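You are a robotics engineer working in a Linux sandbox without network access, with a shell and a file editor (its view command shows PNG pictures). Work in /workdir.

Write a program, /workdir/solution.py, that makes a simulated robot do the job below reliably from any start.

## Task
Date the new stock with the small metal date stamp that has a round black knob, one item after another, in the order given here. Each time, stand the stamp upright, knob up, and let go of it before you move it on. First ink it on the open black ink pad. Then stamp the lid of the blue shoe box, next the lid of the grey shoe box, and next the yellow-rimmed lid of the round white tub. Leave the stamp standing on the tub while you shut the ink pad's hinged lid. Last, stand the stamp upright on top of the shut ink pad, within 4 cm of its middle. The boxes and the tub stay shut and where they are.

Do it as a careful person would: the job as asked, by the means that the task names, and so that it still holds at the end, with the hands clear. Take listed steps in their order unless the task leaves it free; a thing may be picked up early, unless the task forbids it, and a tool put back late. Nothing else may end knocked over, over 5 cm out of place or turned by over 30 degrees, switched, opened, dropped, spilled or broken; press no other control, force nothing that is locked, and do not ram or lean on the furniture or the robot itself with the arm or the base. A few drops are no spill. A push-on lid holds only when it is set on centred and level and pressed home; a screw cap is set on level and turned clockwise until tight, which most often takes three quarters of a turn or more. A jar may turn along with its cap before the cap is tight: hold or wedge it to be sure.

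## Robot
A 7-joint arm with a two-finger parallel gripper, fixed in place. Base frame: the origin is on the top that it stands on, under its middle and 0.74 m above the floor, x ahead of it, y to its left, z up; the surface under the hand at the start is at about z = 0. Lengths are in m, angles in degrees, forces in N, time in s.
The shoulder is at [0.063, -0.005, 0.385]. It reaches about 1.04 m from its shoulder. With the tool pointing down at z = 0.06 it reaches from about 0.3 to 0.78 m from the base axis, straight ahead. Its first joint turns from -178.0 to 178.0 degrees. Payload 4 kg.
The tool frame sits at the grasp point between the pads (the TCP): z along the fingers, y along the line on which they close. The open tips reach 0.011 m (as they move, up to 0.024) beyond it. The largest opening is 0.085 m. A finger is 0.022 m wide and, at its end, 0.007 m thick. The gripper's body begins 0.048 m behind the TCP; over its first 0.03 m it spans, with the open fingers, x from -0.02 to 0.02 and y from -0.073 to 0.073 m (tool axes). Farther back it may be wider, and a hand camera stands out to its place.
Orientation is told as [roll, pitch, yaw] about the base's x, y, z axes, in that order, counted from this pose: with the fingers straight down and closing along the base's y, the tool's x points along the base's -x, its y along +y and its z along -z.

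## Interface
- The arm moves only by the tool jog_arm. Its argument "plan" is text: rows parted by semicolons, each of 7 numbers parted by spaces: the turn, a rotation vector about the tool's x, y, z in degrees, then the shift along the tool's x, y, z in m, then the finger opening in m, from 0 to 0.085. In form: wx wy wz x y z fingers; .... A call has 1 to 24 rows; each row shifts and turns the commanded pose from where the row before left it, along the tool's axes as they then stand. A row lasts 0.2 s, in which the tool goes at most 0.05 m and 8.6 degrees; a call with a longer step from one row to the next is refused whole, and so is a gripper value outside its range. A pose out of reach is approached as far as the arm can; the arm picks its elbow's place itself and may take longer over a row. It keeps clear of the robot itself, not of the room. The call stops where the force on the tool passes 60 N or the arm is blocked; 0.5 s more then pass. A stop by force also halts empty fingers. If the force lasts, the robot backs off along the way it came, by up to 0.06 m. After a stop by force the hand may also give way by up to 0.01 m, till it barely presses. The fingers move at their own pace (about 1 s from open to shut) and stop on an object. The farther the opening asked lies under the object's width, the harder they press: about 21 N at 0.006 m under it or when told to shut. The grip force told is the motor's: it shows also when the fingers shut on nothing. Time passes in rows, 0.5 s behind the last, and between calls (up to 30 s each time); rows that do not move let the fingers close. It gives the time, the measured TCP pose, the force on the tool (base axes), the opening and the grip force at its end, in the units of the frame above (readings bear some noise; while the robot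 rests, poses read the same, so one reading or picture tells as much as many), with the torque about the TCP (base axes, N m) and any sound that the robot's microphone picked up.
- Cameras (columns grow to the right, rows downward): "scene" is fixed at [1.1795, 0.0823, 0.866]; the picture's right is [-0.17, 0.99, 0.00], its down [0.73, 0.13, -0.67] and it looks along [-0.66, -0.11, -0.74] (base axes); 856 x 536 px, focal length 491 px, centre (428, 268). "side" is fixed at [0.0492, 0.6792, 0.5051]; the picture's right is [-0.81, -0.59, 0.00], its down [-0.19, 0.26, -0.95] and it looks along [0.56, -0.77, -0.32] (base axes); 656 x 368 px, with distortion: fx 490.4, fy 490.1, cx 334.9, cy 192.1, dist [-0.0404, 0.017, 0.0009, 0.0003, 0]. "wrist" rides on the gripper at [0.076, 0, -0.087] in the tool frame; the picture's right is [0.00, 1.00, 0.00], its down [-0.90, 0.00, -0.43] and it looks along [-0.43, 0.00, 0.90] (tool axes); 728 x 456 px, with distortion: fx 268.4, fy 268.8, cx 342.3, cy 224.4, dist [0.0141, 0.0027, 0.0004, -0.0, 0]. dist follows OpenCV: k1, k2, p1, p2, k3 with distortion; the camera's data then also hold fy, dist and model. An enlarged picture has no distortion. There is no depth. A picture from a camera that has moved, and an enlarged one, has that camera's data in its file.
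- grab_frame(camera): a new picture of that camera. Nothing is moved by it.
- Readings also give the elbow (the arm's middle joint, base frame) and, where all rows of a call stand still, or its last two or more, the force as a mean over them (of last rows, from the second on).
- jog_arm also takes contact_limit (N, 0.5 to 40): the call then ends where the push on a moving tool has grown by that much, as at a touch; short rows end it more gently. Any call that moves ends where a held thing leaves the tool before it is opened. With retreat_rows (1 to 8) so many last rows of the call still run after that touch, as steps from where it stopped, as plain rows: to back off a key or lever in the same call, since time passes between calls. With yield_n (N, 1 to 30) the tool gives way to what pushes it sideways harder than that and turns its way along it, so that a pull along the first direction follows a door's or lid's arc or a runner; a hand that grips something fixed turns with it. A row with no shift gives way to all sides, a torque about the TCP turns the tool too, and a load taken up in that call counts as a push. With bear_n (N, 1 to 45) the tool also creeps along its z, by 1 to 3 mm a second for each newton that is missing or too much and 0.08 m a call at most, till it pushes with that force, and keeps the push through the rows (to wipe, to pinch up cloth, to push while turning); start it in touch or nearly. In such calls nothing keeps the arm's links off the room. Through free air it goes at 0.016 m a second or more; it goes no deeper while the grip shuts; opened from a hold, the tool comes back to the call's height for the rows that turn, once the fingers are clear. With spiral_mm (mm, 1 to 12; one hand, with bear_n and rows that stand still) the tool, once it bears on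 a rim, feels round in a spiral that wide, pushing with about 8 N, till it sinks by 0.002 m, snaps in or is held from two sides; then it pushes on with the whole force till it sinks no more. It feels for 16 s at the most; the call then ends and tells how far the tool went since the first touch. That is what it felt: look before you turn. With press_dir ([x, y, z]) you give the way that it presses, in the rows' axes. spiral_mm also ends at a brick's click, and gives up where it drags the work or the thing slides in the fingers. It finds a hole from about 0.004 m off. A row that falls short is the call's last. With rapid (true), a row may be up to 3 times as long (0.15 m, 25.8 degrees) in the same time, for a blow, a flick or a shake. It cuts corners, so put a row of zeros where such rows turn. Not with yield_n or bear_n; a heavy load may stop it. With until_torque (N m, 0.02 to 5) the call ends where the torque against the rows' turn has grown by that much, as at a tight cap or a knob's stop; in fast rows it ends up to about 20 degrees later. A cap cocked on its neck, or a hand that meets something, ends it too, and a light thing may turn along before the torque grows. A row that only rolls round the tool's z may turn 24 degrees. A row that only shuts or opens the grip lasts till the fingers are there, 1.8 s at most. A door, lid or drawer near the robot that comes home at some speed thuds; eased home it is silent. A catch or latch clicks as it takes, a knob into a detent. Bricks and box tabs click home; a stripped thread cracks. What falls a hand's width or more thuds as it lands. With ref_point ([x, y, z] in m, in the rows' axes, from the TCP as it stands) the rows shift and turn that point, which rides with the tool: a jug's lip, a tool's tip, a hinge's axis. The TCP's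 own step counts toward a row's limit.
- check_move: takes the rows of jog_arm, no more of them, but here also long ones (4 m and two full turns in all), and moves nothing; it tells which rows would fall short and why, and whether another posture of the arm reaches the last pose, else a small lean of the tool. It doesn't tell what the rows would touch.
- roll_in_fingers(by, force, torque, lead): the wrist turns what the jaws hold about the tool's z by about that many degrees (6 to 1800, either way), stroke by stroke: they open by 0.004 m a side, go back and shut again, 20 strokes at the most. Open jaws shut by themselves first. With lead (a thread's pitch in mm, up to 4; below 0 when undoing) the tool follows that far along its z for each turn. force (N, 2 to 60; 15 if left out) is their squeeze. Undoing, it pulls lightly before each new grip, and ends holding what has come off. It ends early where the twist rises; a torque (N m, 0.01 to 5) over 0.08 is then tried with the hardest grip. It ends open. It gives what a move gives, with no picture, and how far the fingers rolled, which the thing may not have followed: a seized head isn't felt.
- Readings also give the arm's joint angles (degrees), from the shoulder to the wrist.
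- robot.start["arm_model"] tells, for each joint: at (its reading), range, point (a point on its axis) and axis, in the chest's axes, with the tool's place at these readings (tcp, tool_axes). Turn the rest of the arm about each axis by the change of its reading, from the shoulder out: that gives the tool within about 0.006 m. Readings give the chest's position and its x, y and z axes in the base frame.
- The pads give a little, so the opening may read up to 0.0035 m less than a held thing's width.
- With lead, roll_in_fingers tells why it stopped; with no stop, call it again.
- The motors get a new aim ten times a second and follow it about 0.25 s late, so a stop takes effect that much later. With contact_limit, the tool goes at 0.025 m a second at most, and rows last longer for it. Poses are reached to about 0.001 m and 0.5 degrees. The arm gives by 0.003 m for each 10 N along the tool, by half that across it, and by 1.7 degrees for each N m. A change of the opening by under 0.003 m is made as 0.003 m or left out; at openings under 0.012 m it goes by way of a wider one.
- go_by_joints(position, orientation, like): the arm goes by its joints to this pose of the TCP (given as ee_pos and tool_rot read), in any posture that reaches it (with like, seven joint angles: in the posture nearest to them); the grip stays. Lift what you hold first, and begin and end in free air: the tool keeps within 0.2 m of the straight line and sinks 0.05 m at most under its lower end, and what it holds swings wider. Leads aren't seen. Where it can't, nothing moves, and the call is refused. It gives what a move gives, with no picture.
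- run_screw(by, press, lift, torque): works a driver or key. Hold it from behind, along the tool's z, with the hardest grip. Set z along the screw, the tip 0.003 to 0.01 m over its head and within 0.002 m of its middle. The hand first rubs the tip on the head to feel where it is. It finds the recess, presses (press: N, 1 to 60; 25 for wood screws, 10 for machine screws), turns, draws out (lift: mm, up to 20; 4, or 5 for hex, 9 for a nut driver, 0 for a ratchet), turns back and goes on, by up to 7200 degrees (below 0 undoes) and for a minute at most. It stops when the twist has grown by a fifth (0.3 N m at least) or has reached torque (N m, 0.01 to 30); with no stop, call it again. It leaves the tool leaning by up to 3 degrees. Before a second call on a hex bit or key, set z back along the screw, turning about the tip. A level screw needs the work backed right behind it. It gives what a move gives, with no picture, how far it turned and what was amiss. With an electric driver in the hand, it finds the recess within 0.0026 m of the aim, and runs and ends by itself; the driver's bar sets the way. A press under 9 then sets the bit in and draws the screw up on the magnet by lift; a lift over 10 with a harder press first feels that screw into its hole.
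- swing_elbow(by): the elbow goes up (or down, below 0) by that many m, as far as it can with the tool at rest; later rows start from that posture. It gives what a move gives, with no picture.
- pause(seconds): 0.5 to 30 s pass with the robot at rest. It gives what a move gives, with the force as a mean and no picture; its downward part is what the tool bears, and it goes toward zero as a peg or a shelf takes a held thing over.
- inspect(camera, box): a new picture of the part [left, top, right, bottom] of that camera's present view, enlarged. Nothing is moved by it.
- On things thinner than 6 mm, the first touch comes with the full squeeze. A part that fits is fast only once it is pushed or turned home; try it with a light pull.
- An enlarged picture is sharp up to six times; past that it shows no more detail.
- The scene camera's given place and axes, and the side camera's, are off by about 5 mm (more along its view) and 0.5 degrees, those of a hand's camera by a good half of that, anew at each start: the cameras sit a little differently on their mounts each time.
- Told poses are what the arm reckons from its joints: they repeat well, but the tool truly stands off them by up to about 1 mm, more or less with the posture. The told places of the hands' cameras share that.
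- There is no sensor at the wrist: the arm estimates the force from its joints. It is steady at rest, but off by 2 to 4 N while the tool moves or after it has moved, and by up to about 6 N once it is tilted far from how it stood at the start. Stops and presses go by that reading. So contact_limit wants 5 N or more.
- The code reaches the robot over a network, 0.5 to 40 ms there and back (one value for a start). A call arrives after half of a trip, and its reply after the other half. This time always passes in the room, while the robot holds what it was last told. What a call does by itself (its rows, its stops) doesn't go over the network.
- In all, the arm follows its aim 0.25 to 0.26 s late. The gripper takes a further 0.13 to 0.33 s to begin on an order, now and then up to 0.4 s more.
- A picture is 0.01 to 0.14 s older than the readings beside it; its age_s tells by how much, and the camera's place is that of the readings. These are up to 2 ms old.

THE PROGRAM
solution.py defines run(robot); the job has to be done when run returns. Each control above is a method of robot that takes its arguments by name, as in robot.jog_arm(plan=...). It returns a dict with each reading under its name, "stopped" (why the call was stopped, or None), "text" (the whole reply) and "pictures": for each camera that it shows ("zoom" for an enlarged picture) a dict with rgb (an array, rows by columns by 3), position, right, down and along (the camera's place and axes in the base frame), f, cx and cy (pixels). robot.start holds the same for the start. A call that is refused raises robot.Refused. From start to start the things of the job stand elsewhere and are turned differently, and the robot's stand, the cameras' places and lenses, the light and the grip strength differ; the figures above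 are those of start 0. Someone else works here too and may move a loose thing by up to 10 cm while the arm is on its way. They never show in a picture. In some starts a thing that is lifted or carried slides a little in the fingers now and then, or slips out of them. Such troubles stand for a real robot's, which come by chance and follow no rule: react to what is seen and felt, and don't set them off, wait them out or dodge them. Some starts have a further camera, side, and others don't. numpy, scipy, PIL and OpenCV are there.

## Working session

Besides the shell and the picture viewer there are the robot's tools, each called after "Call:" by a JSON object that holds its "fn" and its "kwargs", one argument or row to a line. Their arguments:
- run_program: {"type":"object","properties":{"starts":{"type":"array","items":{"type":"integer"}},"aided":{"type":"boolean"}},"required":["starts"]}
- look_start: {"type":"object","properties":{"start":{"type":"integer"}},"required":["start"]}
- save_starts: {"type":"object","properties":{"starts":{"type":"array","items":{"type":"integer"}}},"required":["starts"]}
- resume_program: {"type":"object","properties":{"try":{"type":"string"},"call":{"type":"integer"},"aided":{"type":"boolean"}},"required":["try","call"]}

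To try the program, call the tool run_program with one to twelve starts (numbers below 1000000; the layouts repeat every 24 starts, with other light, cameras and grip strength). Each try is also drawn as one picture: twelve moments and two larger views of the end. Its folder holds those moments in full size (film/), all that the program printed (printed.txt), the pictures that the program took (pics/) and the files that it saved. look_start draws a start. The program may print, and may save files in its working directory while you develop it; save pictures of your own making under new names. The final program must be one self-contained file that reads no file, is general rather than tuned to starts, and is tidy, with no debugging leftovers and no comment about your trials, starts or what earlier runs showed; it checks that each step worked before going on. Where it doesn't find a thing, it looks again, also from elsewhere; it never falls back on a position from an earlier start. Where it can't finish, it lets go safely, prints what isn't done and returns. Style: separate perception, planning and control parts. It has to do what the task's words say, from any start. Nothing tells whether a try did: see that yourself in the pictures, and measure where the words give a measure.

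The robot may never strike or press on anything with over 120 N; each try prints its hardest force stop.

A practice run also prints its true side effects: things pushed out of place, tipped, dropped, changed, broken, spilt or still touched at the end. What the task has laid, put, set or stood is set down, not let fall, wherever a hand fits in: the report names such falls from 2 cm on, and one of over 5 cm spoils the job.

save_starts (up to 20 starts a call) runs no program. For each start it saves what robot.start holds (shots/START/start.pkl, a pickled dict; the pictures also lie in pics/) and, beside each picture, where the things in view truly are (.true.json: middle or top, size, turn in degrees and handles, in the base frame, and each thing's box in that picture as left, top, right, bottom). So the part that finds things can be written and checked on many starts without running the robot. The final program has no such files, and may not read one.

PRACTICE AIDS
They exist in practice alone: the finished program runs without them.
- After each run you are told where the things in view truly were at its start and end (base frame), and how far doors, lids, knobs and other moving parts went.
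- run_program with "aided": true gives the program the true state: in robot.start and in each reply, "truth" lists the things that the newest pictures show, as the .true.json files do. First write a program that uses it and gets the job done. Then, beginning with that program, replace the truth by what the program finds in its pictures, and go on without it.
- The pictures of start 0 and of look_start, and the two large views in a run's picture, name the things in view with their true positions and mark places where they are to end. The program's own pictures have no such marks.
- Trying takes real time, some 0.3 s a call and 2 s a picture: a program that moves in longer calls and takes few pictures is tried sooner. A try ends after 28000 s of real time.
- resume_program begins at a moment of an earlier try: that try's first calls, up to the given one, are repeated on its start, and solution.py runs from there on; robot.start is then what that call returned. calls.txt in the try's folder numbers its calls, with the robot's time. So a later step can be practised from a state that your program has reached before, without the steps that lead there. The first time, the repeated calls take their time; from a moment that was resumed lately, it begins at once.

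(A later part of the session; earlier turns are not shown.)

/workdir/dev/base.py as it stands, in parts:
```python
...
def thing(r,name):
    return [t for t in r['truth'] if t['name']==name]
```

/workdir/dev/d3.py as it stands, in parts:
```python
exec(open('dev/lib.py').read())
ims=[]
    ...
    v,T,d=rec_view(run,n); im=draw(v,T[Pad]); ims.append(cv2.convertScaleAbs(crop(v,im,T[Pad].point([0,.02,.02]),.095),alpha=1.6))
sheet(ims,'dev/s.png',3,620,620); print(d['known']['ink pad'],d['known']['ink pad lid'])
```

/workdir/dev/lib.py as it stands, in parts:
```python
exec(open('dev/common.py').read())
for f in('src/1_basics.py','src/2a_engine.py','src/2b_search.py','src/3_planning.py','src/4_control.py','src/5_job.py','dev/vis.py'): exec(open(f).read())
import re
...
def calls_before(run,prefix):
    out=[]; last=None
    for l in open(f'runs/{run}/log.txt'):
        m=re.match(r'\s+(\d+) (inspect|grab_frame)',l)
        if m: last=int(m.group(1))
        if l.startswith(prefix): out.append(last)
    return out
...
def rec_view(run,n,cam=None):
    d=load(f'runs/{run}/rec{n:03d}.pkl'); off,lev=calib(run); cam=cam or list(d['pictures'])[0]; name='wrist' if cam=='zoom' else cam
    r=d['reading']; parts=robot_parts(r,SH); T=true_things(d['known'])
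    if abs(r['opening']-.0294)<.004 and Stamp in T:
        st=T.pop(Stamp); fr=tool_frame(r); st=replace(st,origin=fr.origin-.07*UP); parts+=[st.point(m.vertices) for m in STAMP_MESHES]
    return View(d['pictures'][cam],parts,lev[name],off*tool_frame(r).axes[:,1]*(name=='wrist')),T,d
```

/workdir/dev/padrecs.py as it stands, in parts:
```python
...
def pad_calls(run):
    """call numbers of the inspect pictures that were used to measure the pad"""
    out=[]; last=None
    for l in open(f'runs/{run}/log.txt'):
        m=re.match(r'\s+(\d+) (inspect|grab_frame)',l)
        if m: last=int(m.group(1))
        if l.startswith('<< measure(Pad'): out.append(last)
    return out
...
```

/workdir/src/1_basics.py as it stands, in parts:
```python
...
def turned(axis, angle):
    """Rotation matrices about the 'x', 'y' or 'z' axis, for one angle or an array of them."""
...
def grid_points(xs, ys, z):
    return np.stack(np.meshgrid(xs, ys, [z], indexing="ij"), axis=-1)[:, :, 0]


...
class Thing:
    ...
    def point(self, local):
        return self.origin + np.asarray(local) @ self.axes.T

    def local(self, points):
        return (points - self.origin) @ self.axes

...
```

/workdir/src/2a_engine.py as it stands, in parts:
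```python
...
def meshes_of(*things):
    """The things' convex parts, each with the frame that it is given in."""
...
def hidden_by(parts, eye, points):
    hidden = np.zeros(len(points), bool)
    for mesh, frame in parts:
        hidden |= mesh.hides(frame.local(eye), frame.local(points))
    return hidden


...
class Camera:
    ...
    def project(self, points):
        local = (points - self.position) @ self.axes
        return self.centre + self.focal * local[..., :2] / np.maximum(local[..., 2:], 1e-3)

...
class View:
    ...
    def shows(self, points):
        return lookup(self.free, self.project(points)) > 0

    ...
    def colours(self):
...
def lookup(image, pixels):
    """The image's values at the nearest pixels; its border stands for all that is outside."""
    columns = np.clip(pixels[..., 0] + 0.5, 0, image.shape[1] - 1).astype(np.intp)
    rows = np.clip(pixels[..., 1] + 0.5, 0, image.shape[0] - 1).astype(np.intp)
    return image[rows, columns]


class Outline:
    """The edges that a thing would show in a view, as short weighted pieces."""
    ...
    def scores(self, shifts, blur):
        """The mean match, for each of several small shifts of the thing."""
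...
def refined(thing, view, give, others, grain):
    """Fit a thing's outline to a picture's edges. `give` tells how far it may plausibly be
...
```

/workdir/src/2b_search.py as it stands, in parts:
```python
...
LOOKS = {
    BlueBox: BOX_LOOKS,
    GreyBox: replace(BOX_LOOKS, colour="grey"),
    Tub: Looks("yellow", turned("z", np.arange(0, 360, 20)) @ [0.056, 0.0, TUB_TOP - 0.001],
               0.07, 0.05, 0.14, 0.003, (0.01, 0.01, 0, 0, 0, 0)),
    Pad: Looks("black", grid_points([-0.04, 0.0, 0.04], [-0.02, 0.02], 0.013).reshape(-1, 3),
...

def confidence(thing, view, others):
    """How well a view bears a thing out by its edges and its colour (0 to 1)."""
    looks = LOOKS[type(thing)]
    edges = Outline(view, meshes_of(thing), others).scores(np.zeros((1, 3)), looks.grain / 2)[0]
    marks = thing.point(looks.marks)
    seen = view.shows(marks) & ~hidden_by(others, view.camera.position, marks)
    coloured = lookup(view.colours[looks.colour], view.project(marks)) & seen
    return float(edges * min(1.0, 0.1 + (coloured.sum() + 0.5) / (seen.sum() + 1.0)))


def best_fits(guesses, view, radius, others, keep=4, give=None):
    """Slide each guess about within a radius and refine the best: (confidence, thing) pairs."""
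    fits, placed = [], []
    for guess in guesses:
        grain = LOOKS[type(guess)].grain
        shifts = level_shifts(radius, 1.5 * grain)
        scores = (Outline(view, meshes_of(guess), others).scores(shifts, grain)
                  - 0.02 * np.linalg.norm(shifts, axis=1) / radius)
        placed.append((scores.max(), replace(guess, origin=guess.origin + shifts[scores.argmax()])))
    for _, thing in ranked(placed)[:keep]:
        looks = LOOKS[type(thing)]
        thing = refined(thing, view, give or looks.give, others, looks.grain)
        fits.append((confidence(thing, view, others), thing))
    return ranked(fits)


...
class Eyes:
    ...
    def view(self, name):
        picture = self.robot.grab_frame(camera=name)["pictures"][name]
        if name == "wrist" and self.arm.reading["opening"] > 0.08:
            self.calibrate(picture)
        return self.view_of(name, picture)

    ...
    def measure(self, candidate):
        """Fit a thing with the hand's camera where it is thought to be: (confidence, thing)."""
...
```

```bash
cd /workdir; python - <<'EOF'
p='src/2b_search.py'; s=open(p).read()
old=s[s.index("def confidence(thing, view, others):"):s.index("def best_fits(")]
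new='''def overlap(thing, view, others):
    """How nearly a thing's silhouette is the patch where a view does not show the table."""
    line = np.arange(-0.16, 0.16, 0.004)
    points = thing.origin + grid_points(line, line, 0.0).reshape(-1, 3)
    eye = view.camera.position
    covered = hidden_by(meshes_of(thing), eye, points)
    around = ndimage.binary_dilation(covered.reshape(len(line), -1), iterations=7).ravel()
    points, covered = points[around], covered[around]
    seen = view.shows(points) & ~hidden_by(others, eye, points)
    found = ~lookup(view.colours["red"], view.project(points))
    return (seen & found & covered).sum() / ((seen & (found | covered)).sum() + 1.0)


def confidence(thing, view, others):
    """How well a view bears a thing out by its edges and its colour (0 to 1)."""
    looks = LOOKS[type(thing)]
    edges = Outline(view, meshes_of(thing), others).scores(np.zeros((1, 3)), looks.grain / 2)[0]
    if isinstance(thing, Pad):
        return float(edges * np.interp(overlap(thing, view, others), [0.45, 0.9], [0.1, 1.0]))
    marks = thing.point(looks.marks)
    seen = view.shows(marks) & ~hidden_by(others, view.camera.position, marks)
    coloured = lookup(view.colours[looks.colour], view.project(marks)) & seen
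    return float(edges * min(1.0, 0.1 + (coloured.sum() + 0.5) / (seen.sum() + 1.0)))


'''
s=s.replace(old,new); open(p,'w').write(s)
EOF
cat > dev/d4.py <<'EOF'
exec(open('dev/lib.py').read())
L=LOOKS[Pad]
def sc(p,v,o): return overlap(p,v,o),Outline(v,meshes_of(p),o).scores(np.zeros((1,3)),L.grain/2)[0]
for run in sys.argv[1:]:
    seen=[]
    for n in calls_before(run,'<< measure(Pad'):
        v,T,d=rec_view(run,n); key=(np.round(d['reading']['ee_pos'],2).tolist(),round(d['known']['ink pad lid']['now']/10))
        if key in seen: continue
        seen.append(key); P=T.pop(Pad); o=meshes_of(*T.values())
        c,f=best_fits([P],v,.02,o)[0]; e=P.local(f.origin)*1000
        line='%s:%d lid %3.0f true c%.2f iou %.2f e %.2f err %3.0f %3.0f lid %3.0f |'%(run[9:],n,P.lid_angle,c,*sc(f,v,o),e[0],e[1],f.lid_angle)
        for flip in(0,180):
            for a in (0,25,50,80,110,150):
                g=refined(replace(f,lid_angle=a,axes=f.axes@turned('z',flip)),v,(0.002,0.002,0,0,0,2,5),o,L.grain); line+=' %.0f:%.0f/%.0f'%(g.lid_angle,*(100*np.array(sc(g,v,o))))
            line+=' |'
        print(line,flush=True)
EOF
export OMP_NUM_THREADS=1; (python dev/d4.py 008_start3 008_start4 008_start8 008_start9 > /tmp/a.txt 2>&1 &  python dev/d4.py 008_start2 008_start5 008_start6 008_start7 > /tmp/b.txt 2>&1; wait); cat /tmp/a.txt /tmp/b.txt
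```

```text
3:11 lid 110 true c0.79 iou 0.91 e 0.79 err  -3   8 lid 105 | 0:69/72 22:69/69 30:67/67 88:70/63 105:91/79 150:67/41 | 0:70/72 18:69/65 53:69/44 75:69/56 110:42/43 150:39/48 |
3:27 lid 110 true c0.80 iou 0.90 e 0.80 err   0   5 lid 108 | 0:71/60 20:64/64 67:56/30 65:67/24 108:90/80 145:60/41 | 0:71/62 6:69/60 48:65/50 78:53/46 112:53/49 149:58/54 |
3:93 lid 110 true c0.51 iou 0.73 e 0.77 err  -1   4 lid 110 | 0:75/39 28:57/33 56:48/21 90:66/33 110:73/78 149:53/30 | 0:74/38 26:74/58 44:60/42 79:30/30 110:27/27 150:31/32 |
3:109 lid 110 true c0.49 iou 0.71 e 0.80 err  -1   5 lid 110 | 0:72/39 28:55/32 57:48/20 90:65/32 110:71/80 148:51/32 | 0:72/39 26:73/59 44:58/41 80:29/32 108:27/27 151:30/32 |
3:120 lid  -0 true c0.83 iou 0.94 e 0.83 err  -4   3 lid   0 | 0:94/83 19:94/71 51:86/43 86:85/53 111:56/42 151:45/41 | 0:94/83 5:97/81 44:88/44 75:78/60 112:47/47 150:45/51 |
3:130 lid  -0 true c0.84 iou 0.96 e 0.84 err  -4   3 lid   0 | 0:96/84 17:95/61 35:91/65 87:84/49 115:54/45 150:45/44 | 0:96/84 4:96/82 49:87/33 73:77/58 111:44/45 150:43/52 |
3:133 lid  -0 true c0.81 iou 0.95 e 0.81 err  -1   4 lid   1 | 1:95/81 9:97/74 40:91/26 85:86/46 109:56/40 151:46/37 | 1:95/81 6:97/79 53:86/30 76:77/50 111:46/38 150:43/45 |
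3:146 lid  -0 true c0.78 iou 0.95 e 0.78 err  -2  -0 lid   1 | 1:95/78 7:97/73 32:91/63 84:86/43 110:60/41 150:55/38 | 1:94/77 8:96/73 44:88/34 75:74/50 110:42/33 150:41/38 |
4:11 lid 110 true c0.77 iou 0.93 e 0.77 err   0   4 lid 104 | 0:69/64 9:69/63 48:67/32 82:71/54 104:93/77 148:70/41 | 0:69/66 10:68/65 47:67/27 81:68/54 110:46/39 150:40/40 |
4:23 lid 110 true c0.62 iou 0.95 e 0.62 err  -0  -4 lid 105 | 0:82/61 11:78/55 47:76/41 88:85/46 105:95/62 146:93/61 | 0:81/62 22:74/52 61:61/34 80:61/29 105:67/36 149:50/42 |
4:141 lid 110 true c0.74 iou 0.95 e 0.74 err   1   1 lid 109 | 0:67/59 22:56/49 52:63/55 81:69/43 109:95/74 148:62/42 | 0:67/59 16:71/64 58:69/47 79:46/40 111:34/36 151:35/42 |
4:153 lid  -0 true c0.77 iou 0.98 e 0.77 err   1  -0 lid   0 | 0:98/77 8:96/67 43:86/29 83:82/57 109:53/44 150:45/44 | 0:98/77 7:97/70 42:86/27 81:84/55 110:52/44 150:45/44 |
4:157 lid  -0 true c0.76 iou 0.97 e 0.76 err  -0  -0 lid   0 | 0:97/76 7:94/73 46:81/38 77:78/59 110:51/46 150:45/49 | 0:97/76 12:90/65 26:87/61 85:79/59 110:54/48 146:45/44 |
4:167 lid  -0 true c0.77 iou 0.98 e 0.77 err   1  -0 lid   0 | 0:98/77 10:95/71 47:86/28 81:82/61 109:52/45 152:45/44 | 0:98/77 17:93/66 42:85/25 83:84/57 108:55/44 150:45/44 |
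4:171 lid  -0 true c0.77 iou 0.96 e 0.77 err  -1  -0 lid   0 | 0:95/77 13:88/67 37:82/62 88:87/57 109:59/50 150:47/48 | 0:96/76 4:94/74 32:84/44 71:79/62 111:44/46 150:42/50 |
4:186 lid  -0 true c0.75 iou 0.97 e 0.75 err   0  -0 lid   0 | 0:97/75 8:94/72 44:82/42 77:80/60 104:51/45 150:46/50 | 0:96/75 22:88/61 27:86/59 80:86/53 112:51/44 150:45/43 |
4:200 lid  -0 true c0.74 iou 0.92 e 0.74 err   0  -0 lid   0 | 0:92/74 7:91/71 58:90/57 80:53/50 110:40/48 149:40/52 | 0:91/74 1:94/71 51:84/62 80:78/44 105:83/59 153:49/43 |
4:211 lid  -0 true c0.77 iou 0.98 e 0.77 err   1  -0 lid   0 | 0:98/77 12:94/70 48:86/28 80:80/62 111:49/43 150:44/43 | 0:98/77 18:93/64 43:85/26 83:83/55 110:52/43 150:45/43 |
4:215 lid  -0 true c0.76 iou 0.99 e 0.76 err   1  -1 lid   0 | 0:99/76 21:91/61 45:86/26 85:81/60 111:53/42 150:46/43 | 0:98/75 8:97/70 44:86/31 79:82/61 111:48/44 150:44/47 |
4:219 lid  -0 true c0.72 iou 0.95 e 0.72 err   2  -1 lid   0 | 0:95/72 9:91/68 40:79/32 76:77/56 110:45/43 150:43/48 | 0:95/73 14:88/64 28:83/61 86:81/54 107:55/46 148:45/44 |
4:237 lid  -0 true c0.54 iou 0.96 e 0.54 err   2  -0 lid   0 | 0:96/54 11:92/53 48:79/19 76:77/50 111:44/36 150:42/41 | 0:95/53 25:85/39 30:84/41 82:84/37 109:55/38 150:46/37 |
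8:11 lid 110 true c0.83 iou 0.94 e 0.83 err   2  -1 lid 111 | 0:76/59 19:74/54 30:71/53 86:74/46 111:94/83 148:77/45 | 0:76/65 7:74/60 49:68/20 76:69/44 107:45/44 150:41/46 |
8:27 lid 110 true c0.83 iou 0.96 e 0.83 err   1   1 lid 110 | 10:67/62 27:60/54 63:71/36 68:71/33 110:96/83 147:53/41 | 0:70/70 30:78/25 51:80/39 81:52/45 111:55/45 150:57/49 |
8:32 lid 110 true c0.79 iou 0.96 e 0.79 err   1   1 lid 110 | 0:71/60 0:73/59 51:65/45 81:68/24 110:96/79 150:72/48 | 0:71/55 7:70/52 58:69/45 79:54/50 111:50/46 150:53/52 |
8:99 lid 110 true c0.83 iou 0.96 e 0.83 err   2  -1 lid 111 | 0:77/66 20:73/60 29:72/55 85:72/51 111:96/83 147:78/44 | 0:76/62 8:74/60 51:70/20 77:71/48 114:44/39 150:42/43 |
8:103 lid 110 true c0.78 iou 0.96 e 0.78 err   3  -2 lid 111 | 0:82/43 29:58/55 66:85/62 69:84/63 111:96/78 151:54/47 | 11:89/71 13:89/72 55:78/57 81:49/37 110:45/38 150:46/43 |
8:111 lid 110 true c0.81 iou 0.95 e 0.81 err   2  -1 lid 111 | 0:76/64 28:71/62 36:69/63 88:72/49 111:95/81 146:75/47 | 0:74/65 16:73/67 54:68/41 73:69/47 107:42/39 150:42/47 |
8:125 lid 113 true c0.80 iou 0.94 e 0.80 err   2   2 lid 110 | 0:75/74 28:69/62 36:67/63 86:72/46 110:94/80 144:76/41 | 0:75/74 16:72/62 50:67/41 74:65/52 109:46/39 150:42/44 |
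8:150 lid 113 true c0.77 iou 0.95 e 0.77 err   3   3 lid 109 | 0:74/58 11:73/54 51:70/33 80:73/46 109:94/77 171:90/61 | 0:74/58 30:69/48 42:67/46 78:68/29 115:55/43 150:52/41 |
9:11 lid 110 true c0.78 iou 0.93 e 0.78 err   0   7 lid 104 | 0:68/69 10:67/65 35:66/40 86:69/57 104:93/78 148:68/43 | 0:68/69 18:67/63 42:66/31 77:67/52 109:43/41 150:39/39 |
9:23 lid 110 true c0.77 iou 0.97 e 0.77 err  -0   2 lid 109 | 0:67/46 26:53/50 57:61/43 79:64/25 109:97/77 149:58/34 | 0:64/55 14:70/57 53:64/38 80:49/45 108:45/44 151:46/49 |
9:87 lid 110 true c0.42 iou 0.74 e 0.63 err   0   4 lid 110 | 20:56/48 27:53/49 56:50/25 82:63/36 110:74/63 157:42/33 | 0:71/42 20:66/55 40:65/36 79:33/30 110:28/32 150:30/34 |
9:98 lid 110 true c0.80 iou 0.92 e 0.80 err   1   7 lid 104 | 0:67/68 9:68/64 48:64/25 86:69/55 104:92/79 147:69/43 | 0:68/68 17:66/59 48:66/31 76:67/53 110:42/43 150:39/42 |
9:121 lid  -0 true c0.77 iou 0.99 e 0.77 err   0   2 lid   0 | 0:99/77 2:98/73 27:91/57 84:87/39 105:60/43 148:46/45 | 0:98/76 3:97/75 42:86/28 77:82/54 111:48/46 150:46/47 |
9:133 lid  -0 true c0.77 iou 0.97 e 0.77 err  -0   1 lid   0 | 0:97/77 25:87/66 32:86/61 84:86/48 110:57/41 149:46/46 | 0:97/77 7:94/73 43:82/38 75:77/59 104:50/47 150:46/50 |
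9:148 lid  -0 true c0.64 iou 0.96 e 0.64 err   1   3 lid   0 | 0:96/64 10:93/49 40:86/28 77:76/52 108:46/36 147:42/41 | 0:96/63 2:95/60 42:85/14 79:85/35 114:85/48 151:87/49 |
2:10 lid 110 true c0.78 iou 0.94 e 0.78 err  -2  -1 lid 107 | 0:69/63 10:69/61 47:67/25 86:69/56 107:94/78 151:70/42 | 0:70/67 17:69/56 46:67/30 77:65/50 110:42/36 150:39/40 |
2:27 lid 110 true c0.63 iou 0.96 e 0.63 err   0  -3 lid 106 | 0:86/69 9:82/62 52:80/33 81:85/48 106:96/63 146:95/61 | 0:86/68 15:81/48 44:73/42 86:77/25 109:55/36 150:42/38 |
2:91 lid 110 true c0.77 iou 0.93 e 0.77 err  -2  -1 lid 107 | 0:70/64 11:68/55 50:67/27 84:69/55 106:92/76 149:73/42 | 0:70/65 18:68/59 49:67/29 78:67/50 108:44/38 150:39/39 |
2:95 lid 110 true c0.71 iou 0.95 e 0.71 err  -1  -1 lid 107 | 0:69/71 5:69/65 33:64/54 89:68/56 107:95/71 146:71/44 | 0:69/71 21:68/60 44:66/31 72:61/56 110:52/57 150:53/63 |
2:106 lid  -0 true c0.80 iou 0.97 e 0.80 err  -2  -4 lid   0 | 0:97/80 3:99/75 42:88/27 83:87/44 112:54/43 148:47/47 | 0:97/80 5:98/76 43:87/27 77:79/59 110:48/42 150:44/45 |
2:122 lid  -0 true c0.74 iou 0.88 e 0.78 err  -3  -4 lid   0 | 0:88/78 2:88/71 65:74/54 68:76/56 116:77/62 153:57/48 | 0:88/78 16:84/49 51:81/48 79:46/46 111:36/44 150:39/51 |
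5:11 lid 110 true c0.77 iou 0.95 e 0.77 err  -2   3 lid 109 | 0:71/71 12:71/63 49:68/31 82:71/59 109:94/78 146:78/39 | 0:73/68 16:71/62 52:69/31 82:69/60 109:45/41 150:39/38 |
5:28 lid 110 true c0.76 iou 0.96 e 0.76 err   1  -1 lid 111 | 0:72/74 13:69/68 54:69/56 95:90/61 111:96/76 136:94/69 | 0:72/72 7:72/68 52:60/38 83:54/35 110:40/42 150:36/45 |
5:114 lid 110 true c0.76 iou 0.93 e 0.76 err  -3   6 lid 106 | 0:70/74 11:69/66 45:68/34 82:71/61 105:92/77 148:73/42 | 0:70/73 12:69/69 47:69/34 82:69/59 108:46/31 150:40/41 |
5:125 lid 110 true c0.78 iou 0.97 e 0.78 err  -4   0 lid 111 | 0:73/67 0:74/60 48:69/55 74:70/32 111:97/78 152:66/48 | 0:73/67 12:75/65 58:68/36 80:48/48 110:36/44 150:37/51 |
5:138 lid  -0 true c0.83 iou 0.95 e 0.83 err  -3   2 lid   0 | 0:95/83 9:98/76 38:90/31 84:80/59 113:51/42 150:45/42 | 0:95/83 9:97/77 47:88/30 80:83/53 110:50/41 150:44/41 |
5:142 lid  -0 true c0.82 iou 0.96 e 0.82 err  -3   1 lid   3 | 3:96/82 8:96/80 42:88/32 77:76/53 109:57/41 150:54/44 | 2:96/81 21:94/72 44:88/33 83:85/51 110:58/42 150:47/35 |
5:178 lid  -0 true c0.75 iou 0.88 e 0.77 err  -5   2 lid   0 | 0:88/78 1:88/78 44:69/41 78:68/31 102:74/49 150:46/35 | 0:88/78 0:88/77 48:72/34 82:57/50 111:43/42 149:40/49 |
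6:10 lid 110 true c0.68 iou 0.96 e 0.68 err  -1   2 lid 108 | 0:71/69 9:71/69 47:68/29 79:70/59 107:95/70 146:78/41 | 0:71/70 13:69/62 34:68/58 84:68/44 112:46/44 141:44/36 |
6:22 lid 110 true c0.69 iou 0.96 e 0.69 err  -0   0 lid 108 | 0:78/64 5:76/65 52:73/36 85:85/47 108:97/69 153:95/62 | 0:78/73 5:76/69 48:65/41 80:68/24 112:50/40 139:47/32 |
6:86 lid 110 true c0.81 iou 0.95 e 0.81 err  -1   4 lid 106 | 0:69/66 9:70/68 47:68/30 77:70/58 106:94/81 149:77/47 | 0:69/63 15:69/62 35:67/55 85:68/47 113:47/46 138:46/42 |
6:91 lid 110 true c0.70 iou 0.97 e 0.70 err   0  -1 lid 110 | 2:70/70 7:70/67 32:66/51 83:68/44 110:96/72 153:72/43 | 1:69/65 19:68/61 48:67/27 79:54/42 110:55/54 150:55/58 |
6:227 lid 110 true c0.70 iou 0.96 e 0.70 err   0  -2 lid 110 | 0:70/65 6:70/68 32:66/52 83:68/43 110:96/72 151:71/44 | 0:70/66 18:68/65 50:67/27 78:55/44 110:55/56 150:56/59 |
7:10 lid 110 true c0.79 iou 0.94 e 0.79 err  -1   1 lid 107 | 0:69/72 20:67/65 46:64/26 81:68/49 107:94/79 148:73/42 | 0:69/72 9:67/70 42:65/25 79:66/50 116:41/46 150:39/43 |
7:28 lid 110 true c0.76 iou 0.92 e 0.76 err  -0  -1 lid 108 | 0:66/61 15:66/56 48:59/25 78:63/41 108:92/76 147:78/38 | 0:66/61 18:64/52 44:59/20 79:61/37 115:45/37 150:46/39 |
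7:101 lid 110 true c0.78 iou 0.94 e 0.78 err  -2   0 lid 107 | 0:69/71 18:67/64 47:64/22 80:68/49 107:93/78 144:75/41 | 0:69/71 11:68/67 41:64/25 80:66/48 112:43/43 149:39/46 |
7:106 lid 110 true c0.75 iou 0.94 e 0.75 err  -1   3 lid 108 | 0:79/64 8:78/70 53:71/59 79:76/48 108:93/74 153:57/42 | 0:79/64 17:78/67 58:78/55 81:44/45 102:37/39 152:39/44 |
7:118 lid  -0 true c0.75 iou 0.98 e 0.75 err  -1  -1 lid   0 | 0:98/75 19:92/63 44:85/30 84:82/55 111:53/44 150:45/44 | 0:99/75 10:95/69 40:87/26 79:84/52 116:49/51 145:45/47 |
7:123 lid  -0 true c0.75 iou 0.96 e 0.75 err  -2  -1 lid   0 | 0:96/75 22:88/62 45:81/41 84:84/58 110:51/43 150:45/41 | 0:96/75 9:93/70 40:82/41 78:79/58 109:50/50 150:46/45 |
7:134 lid  -0 true c0.76 iou 0.99 e 0.76 err  -1  -2 lid   0 | 0:99/76 18:92/64 42:86/32 84:83/54 110:53/44 150:46/44 | 0:99/76 12:94/70 38:87/26 80:84/51 116:49/49 145:45/45 |
7:311 lid  -0 true c0.74 iou 0.97 e 0.74 err  -2  -1 lid   0 | 0:97/74 14:95/73 45:90/50 76:79/61 110:43/44 150:38/48 | 0:96/74 27:94/71 47:91/53 84:77/49 111:40/42 149:35/41 |
```

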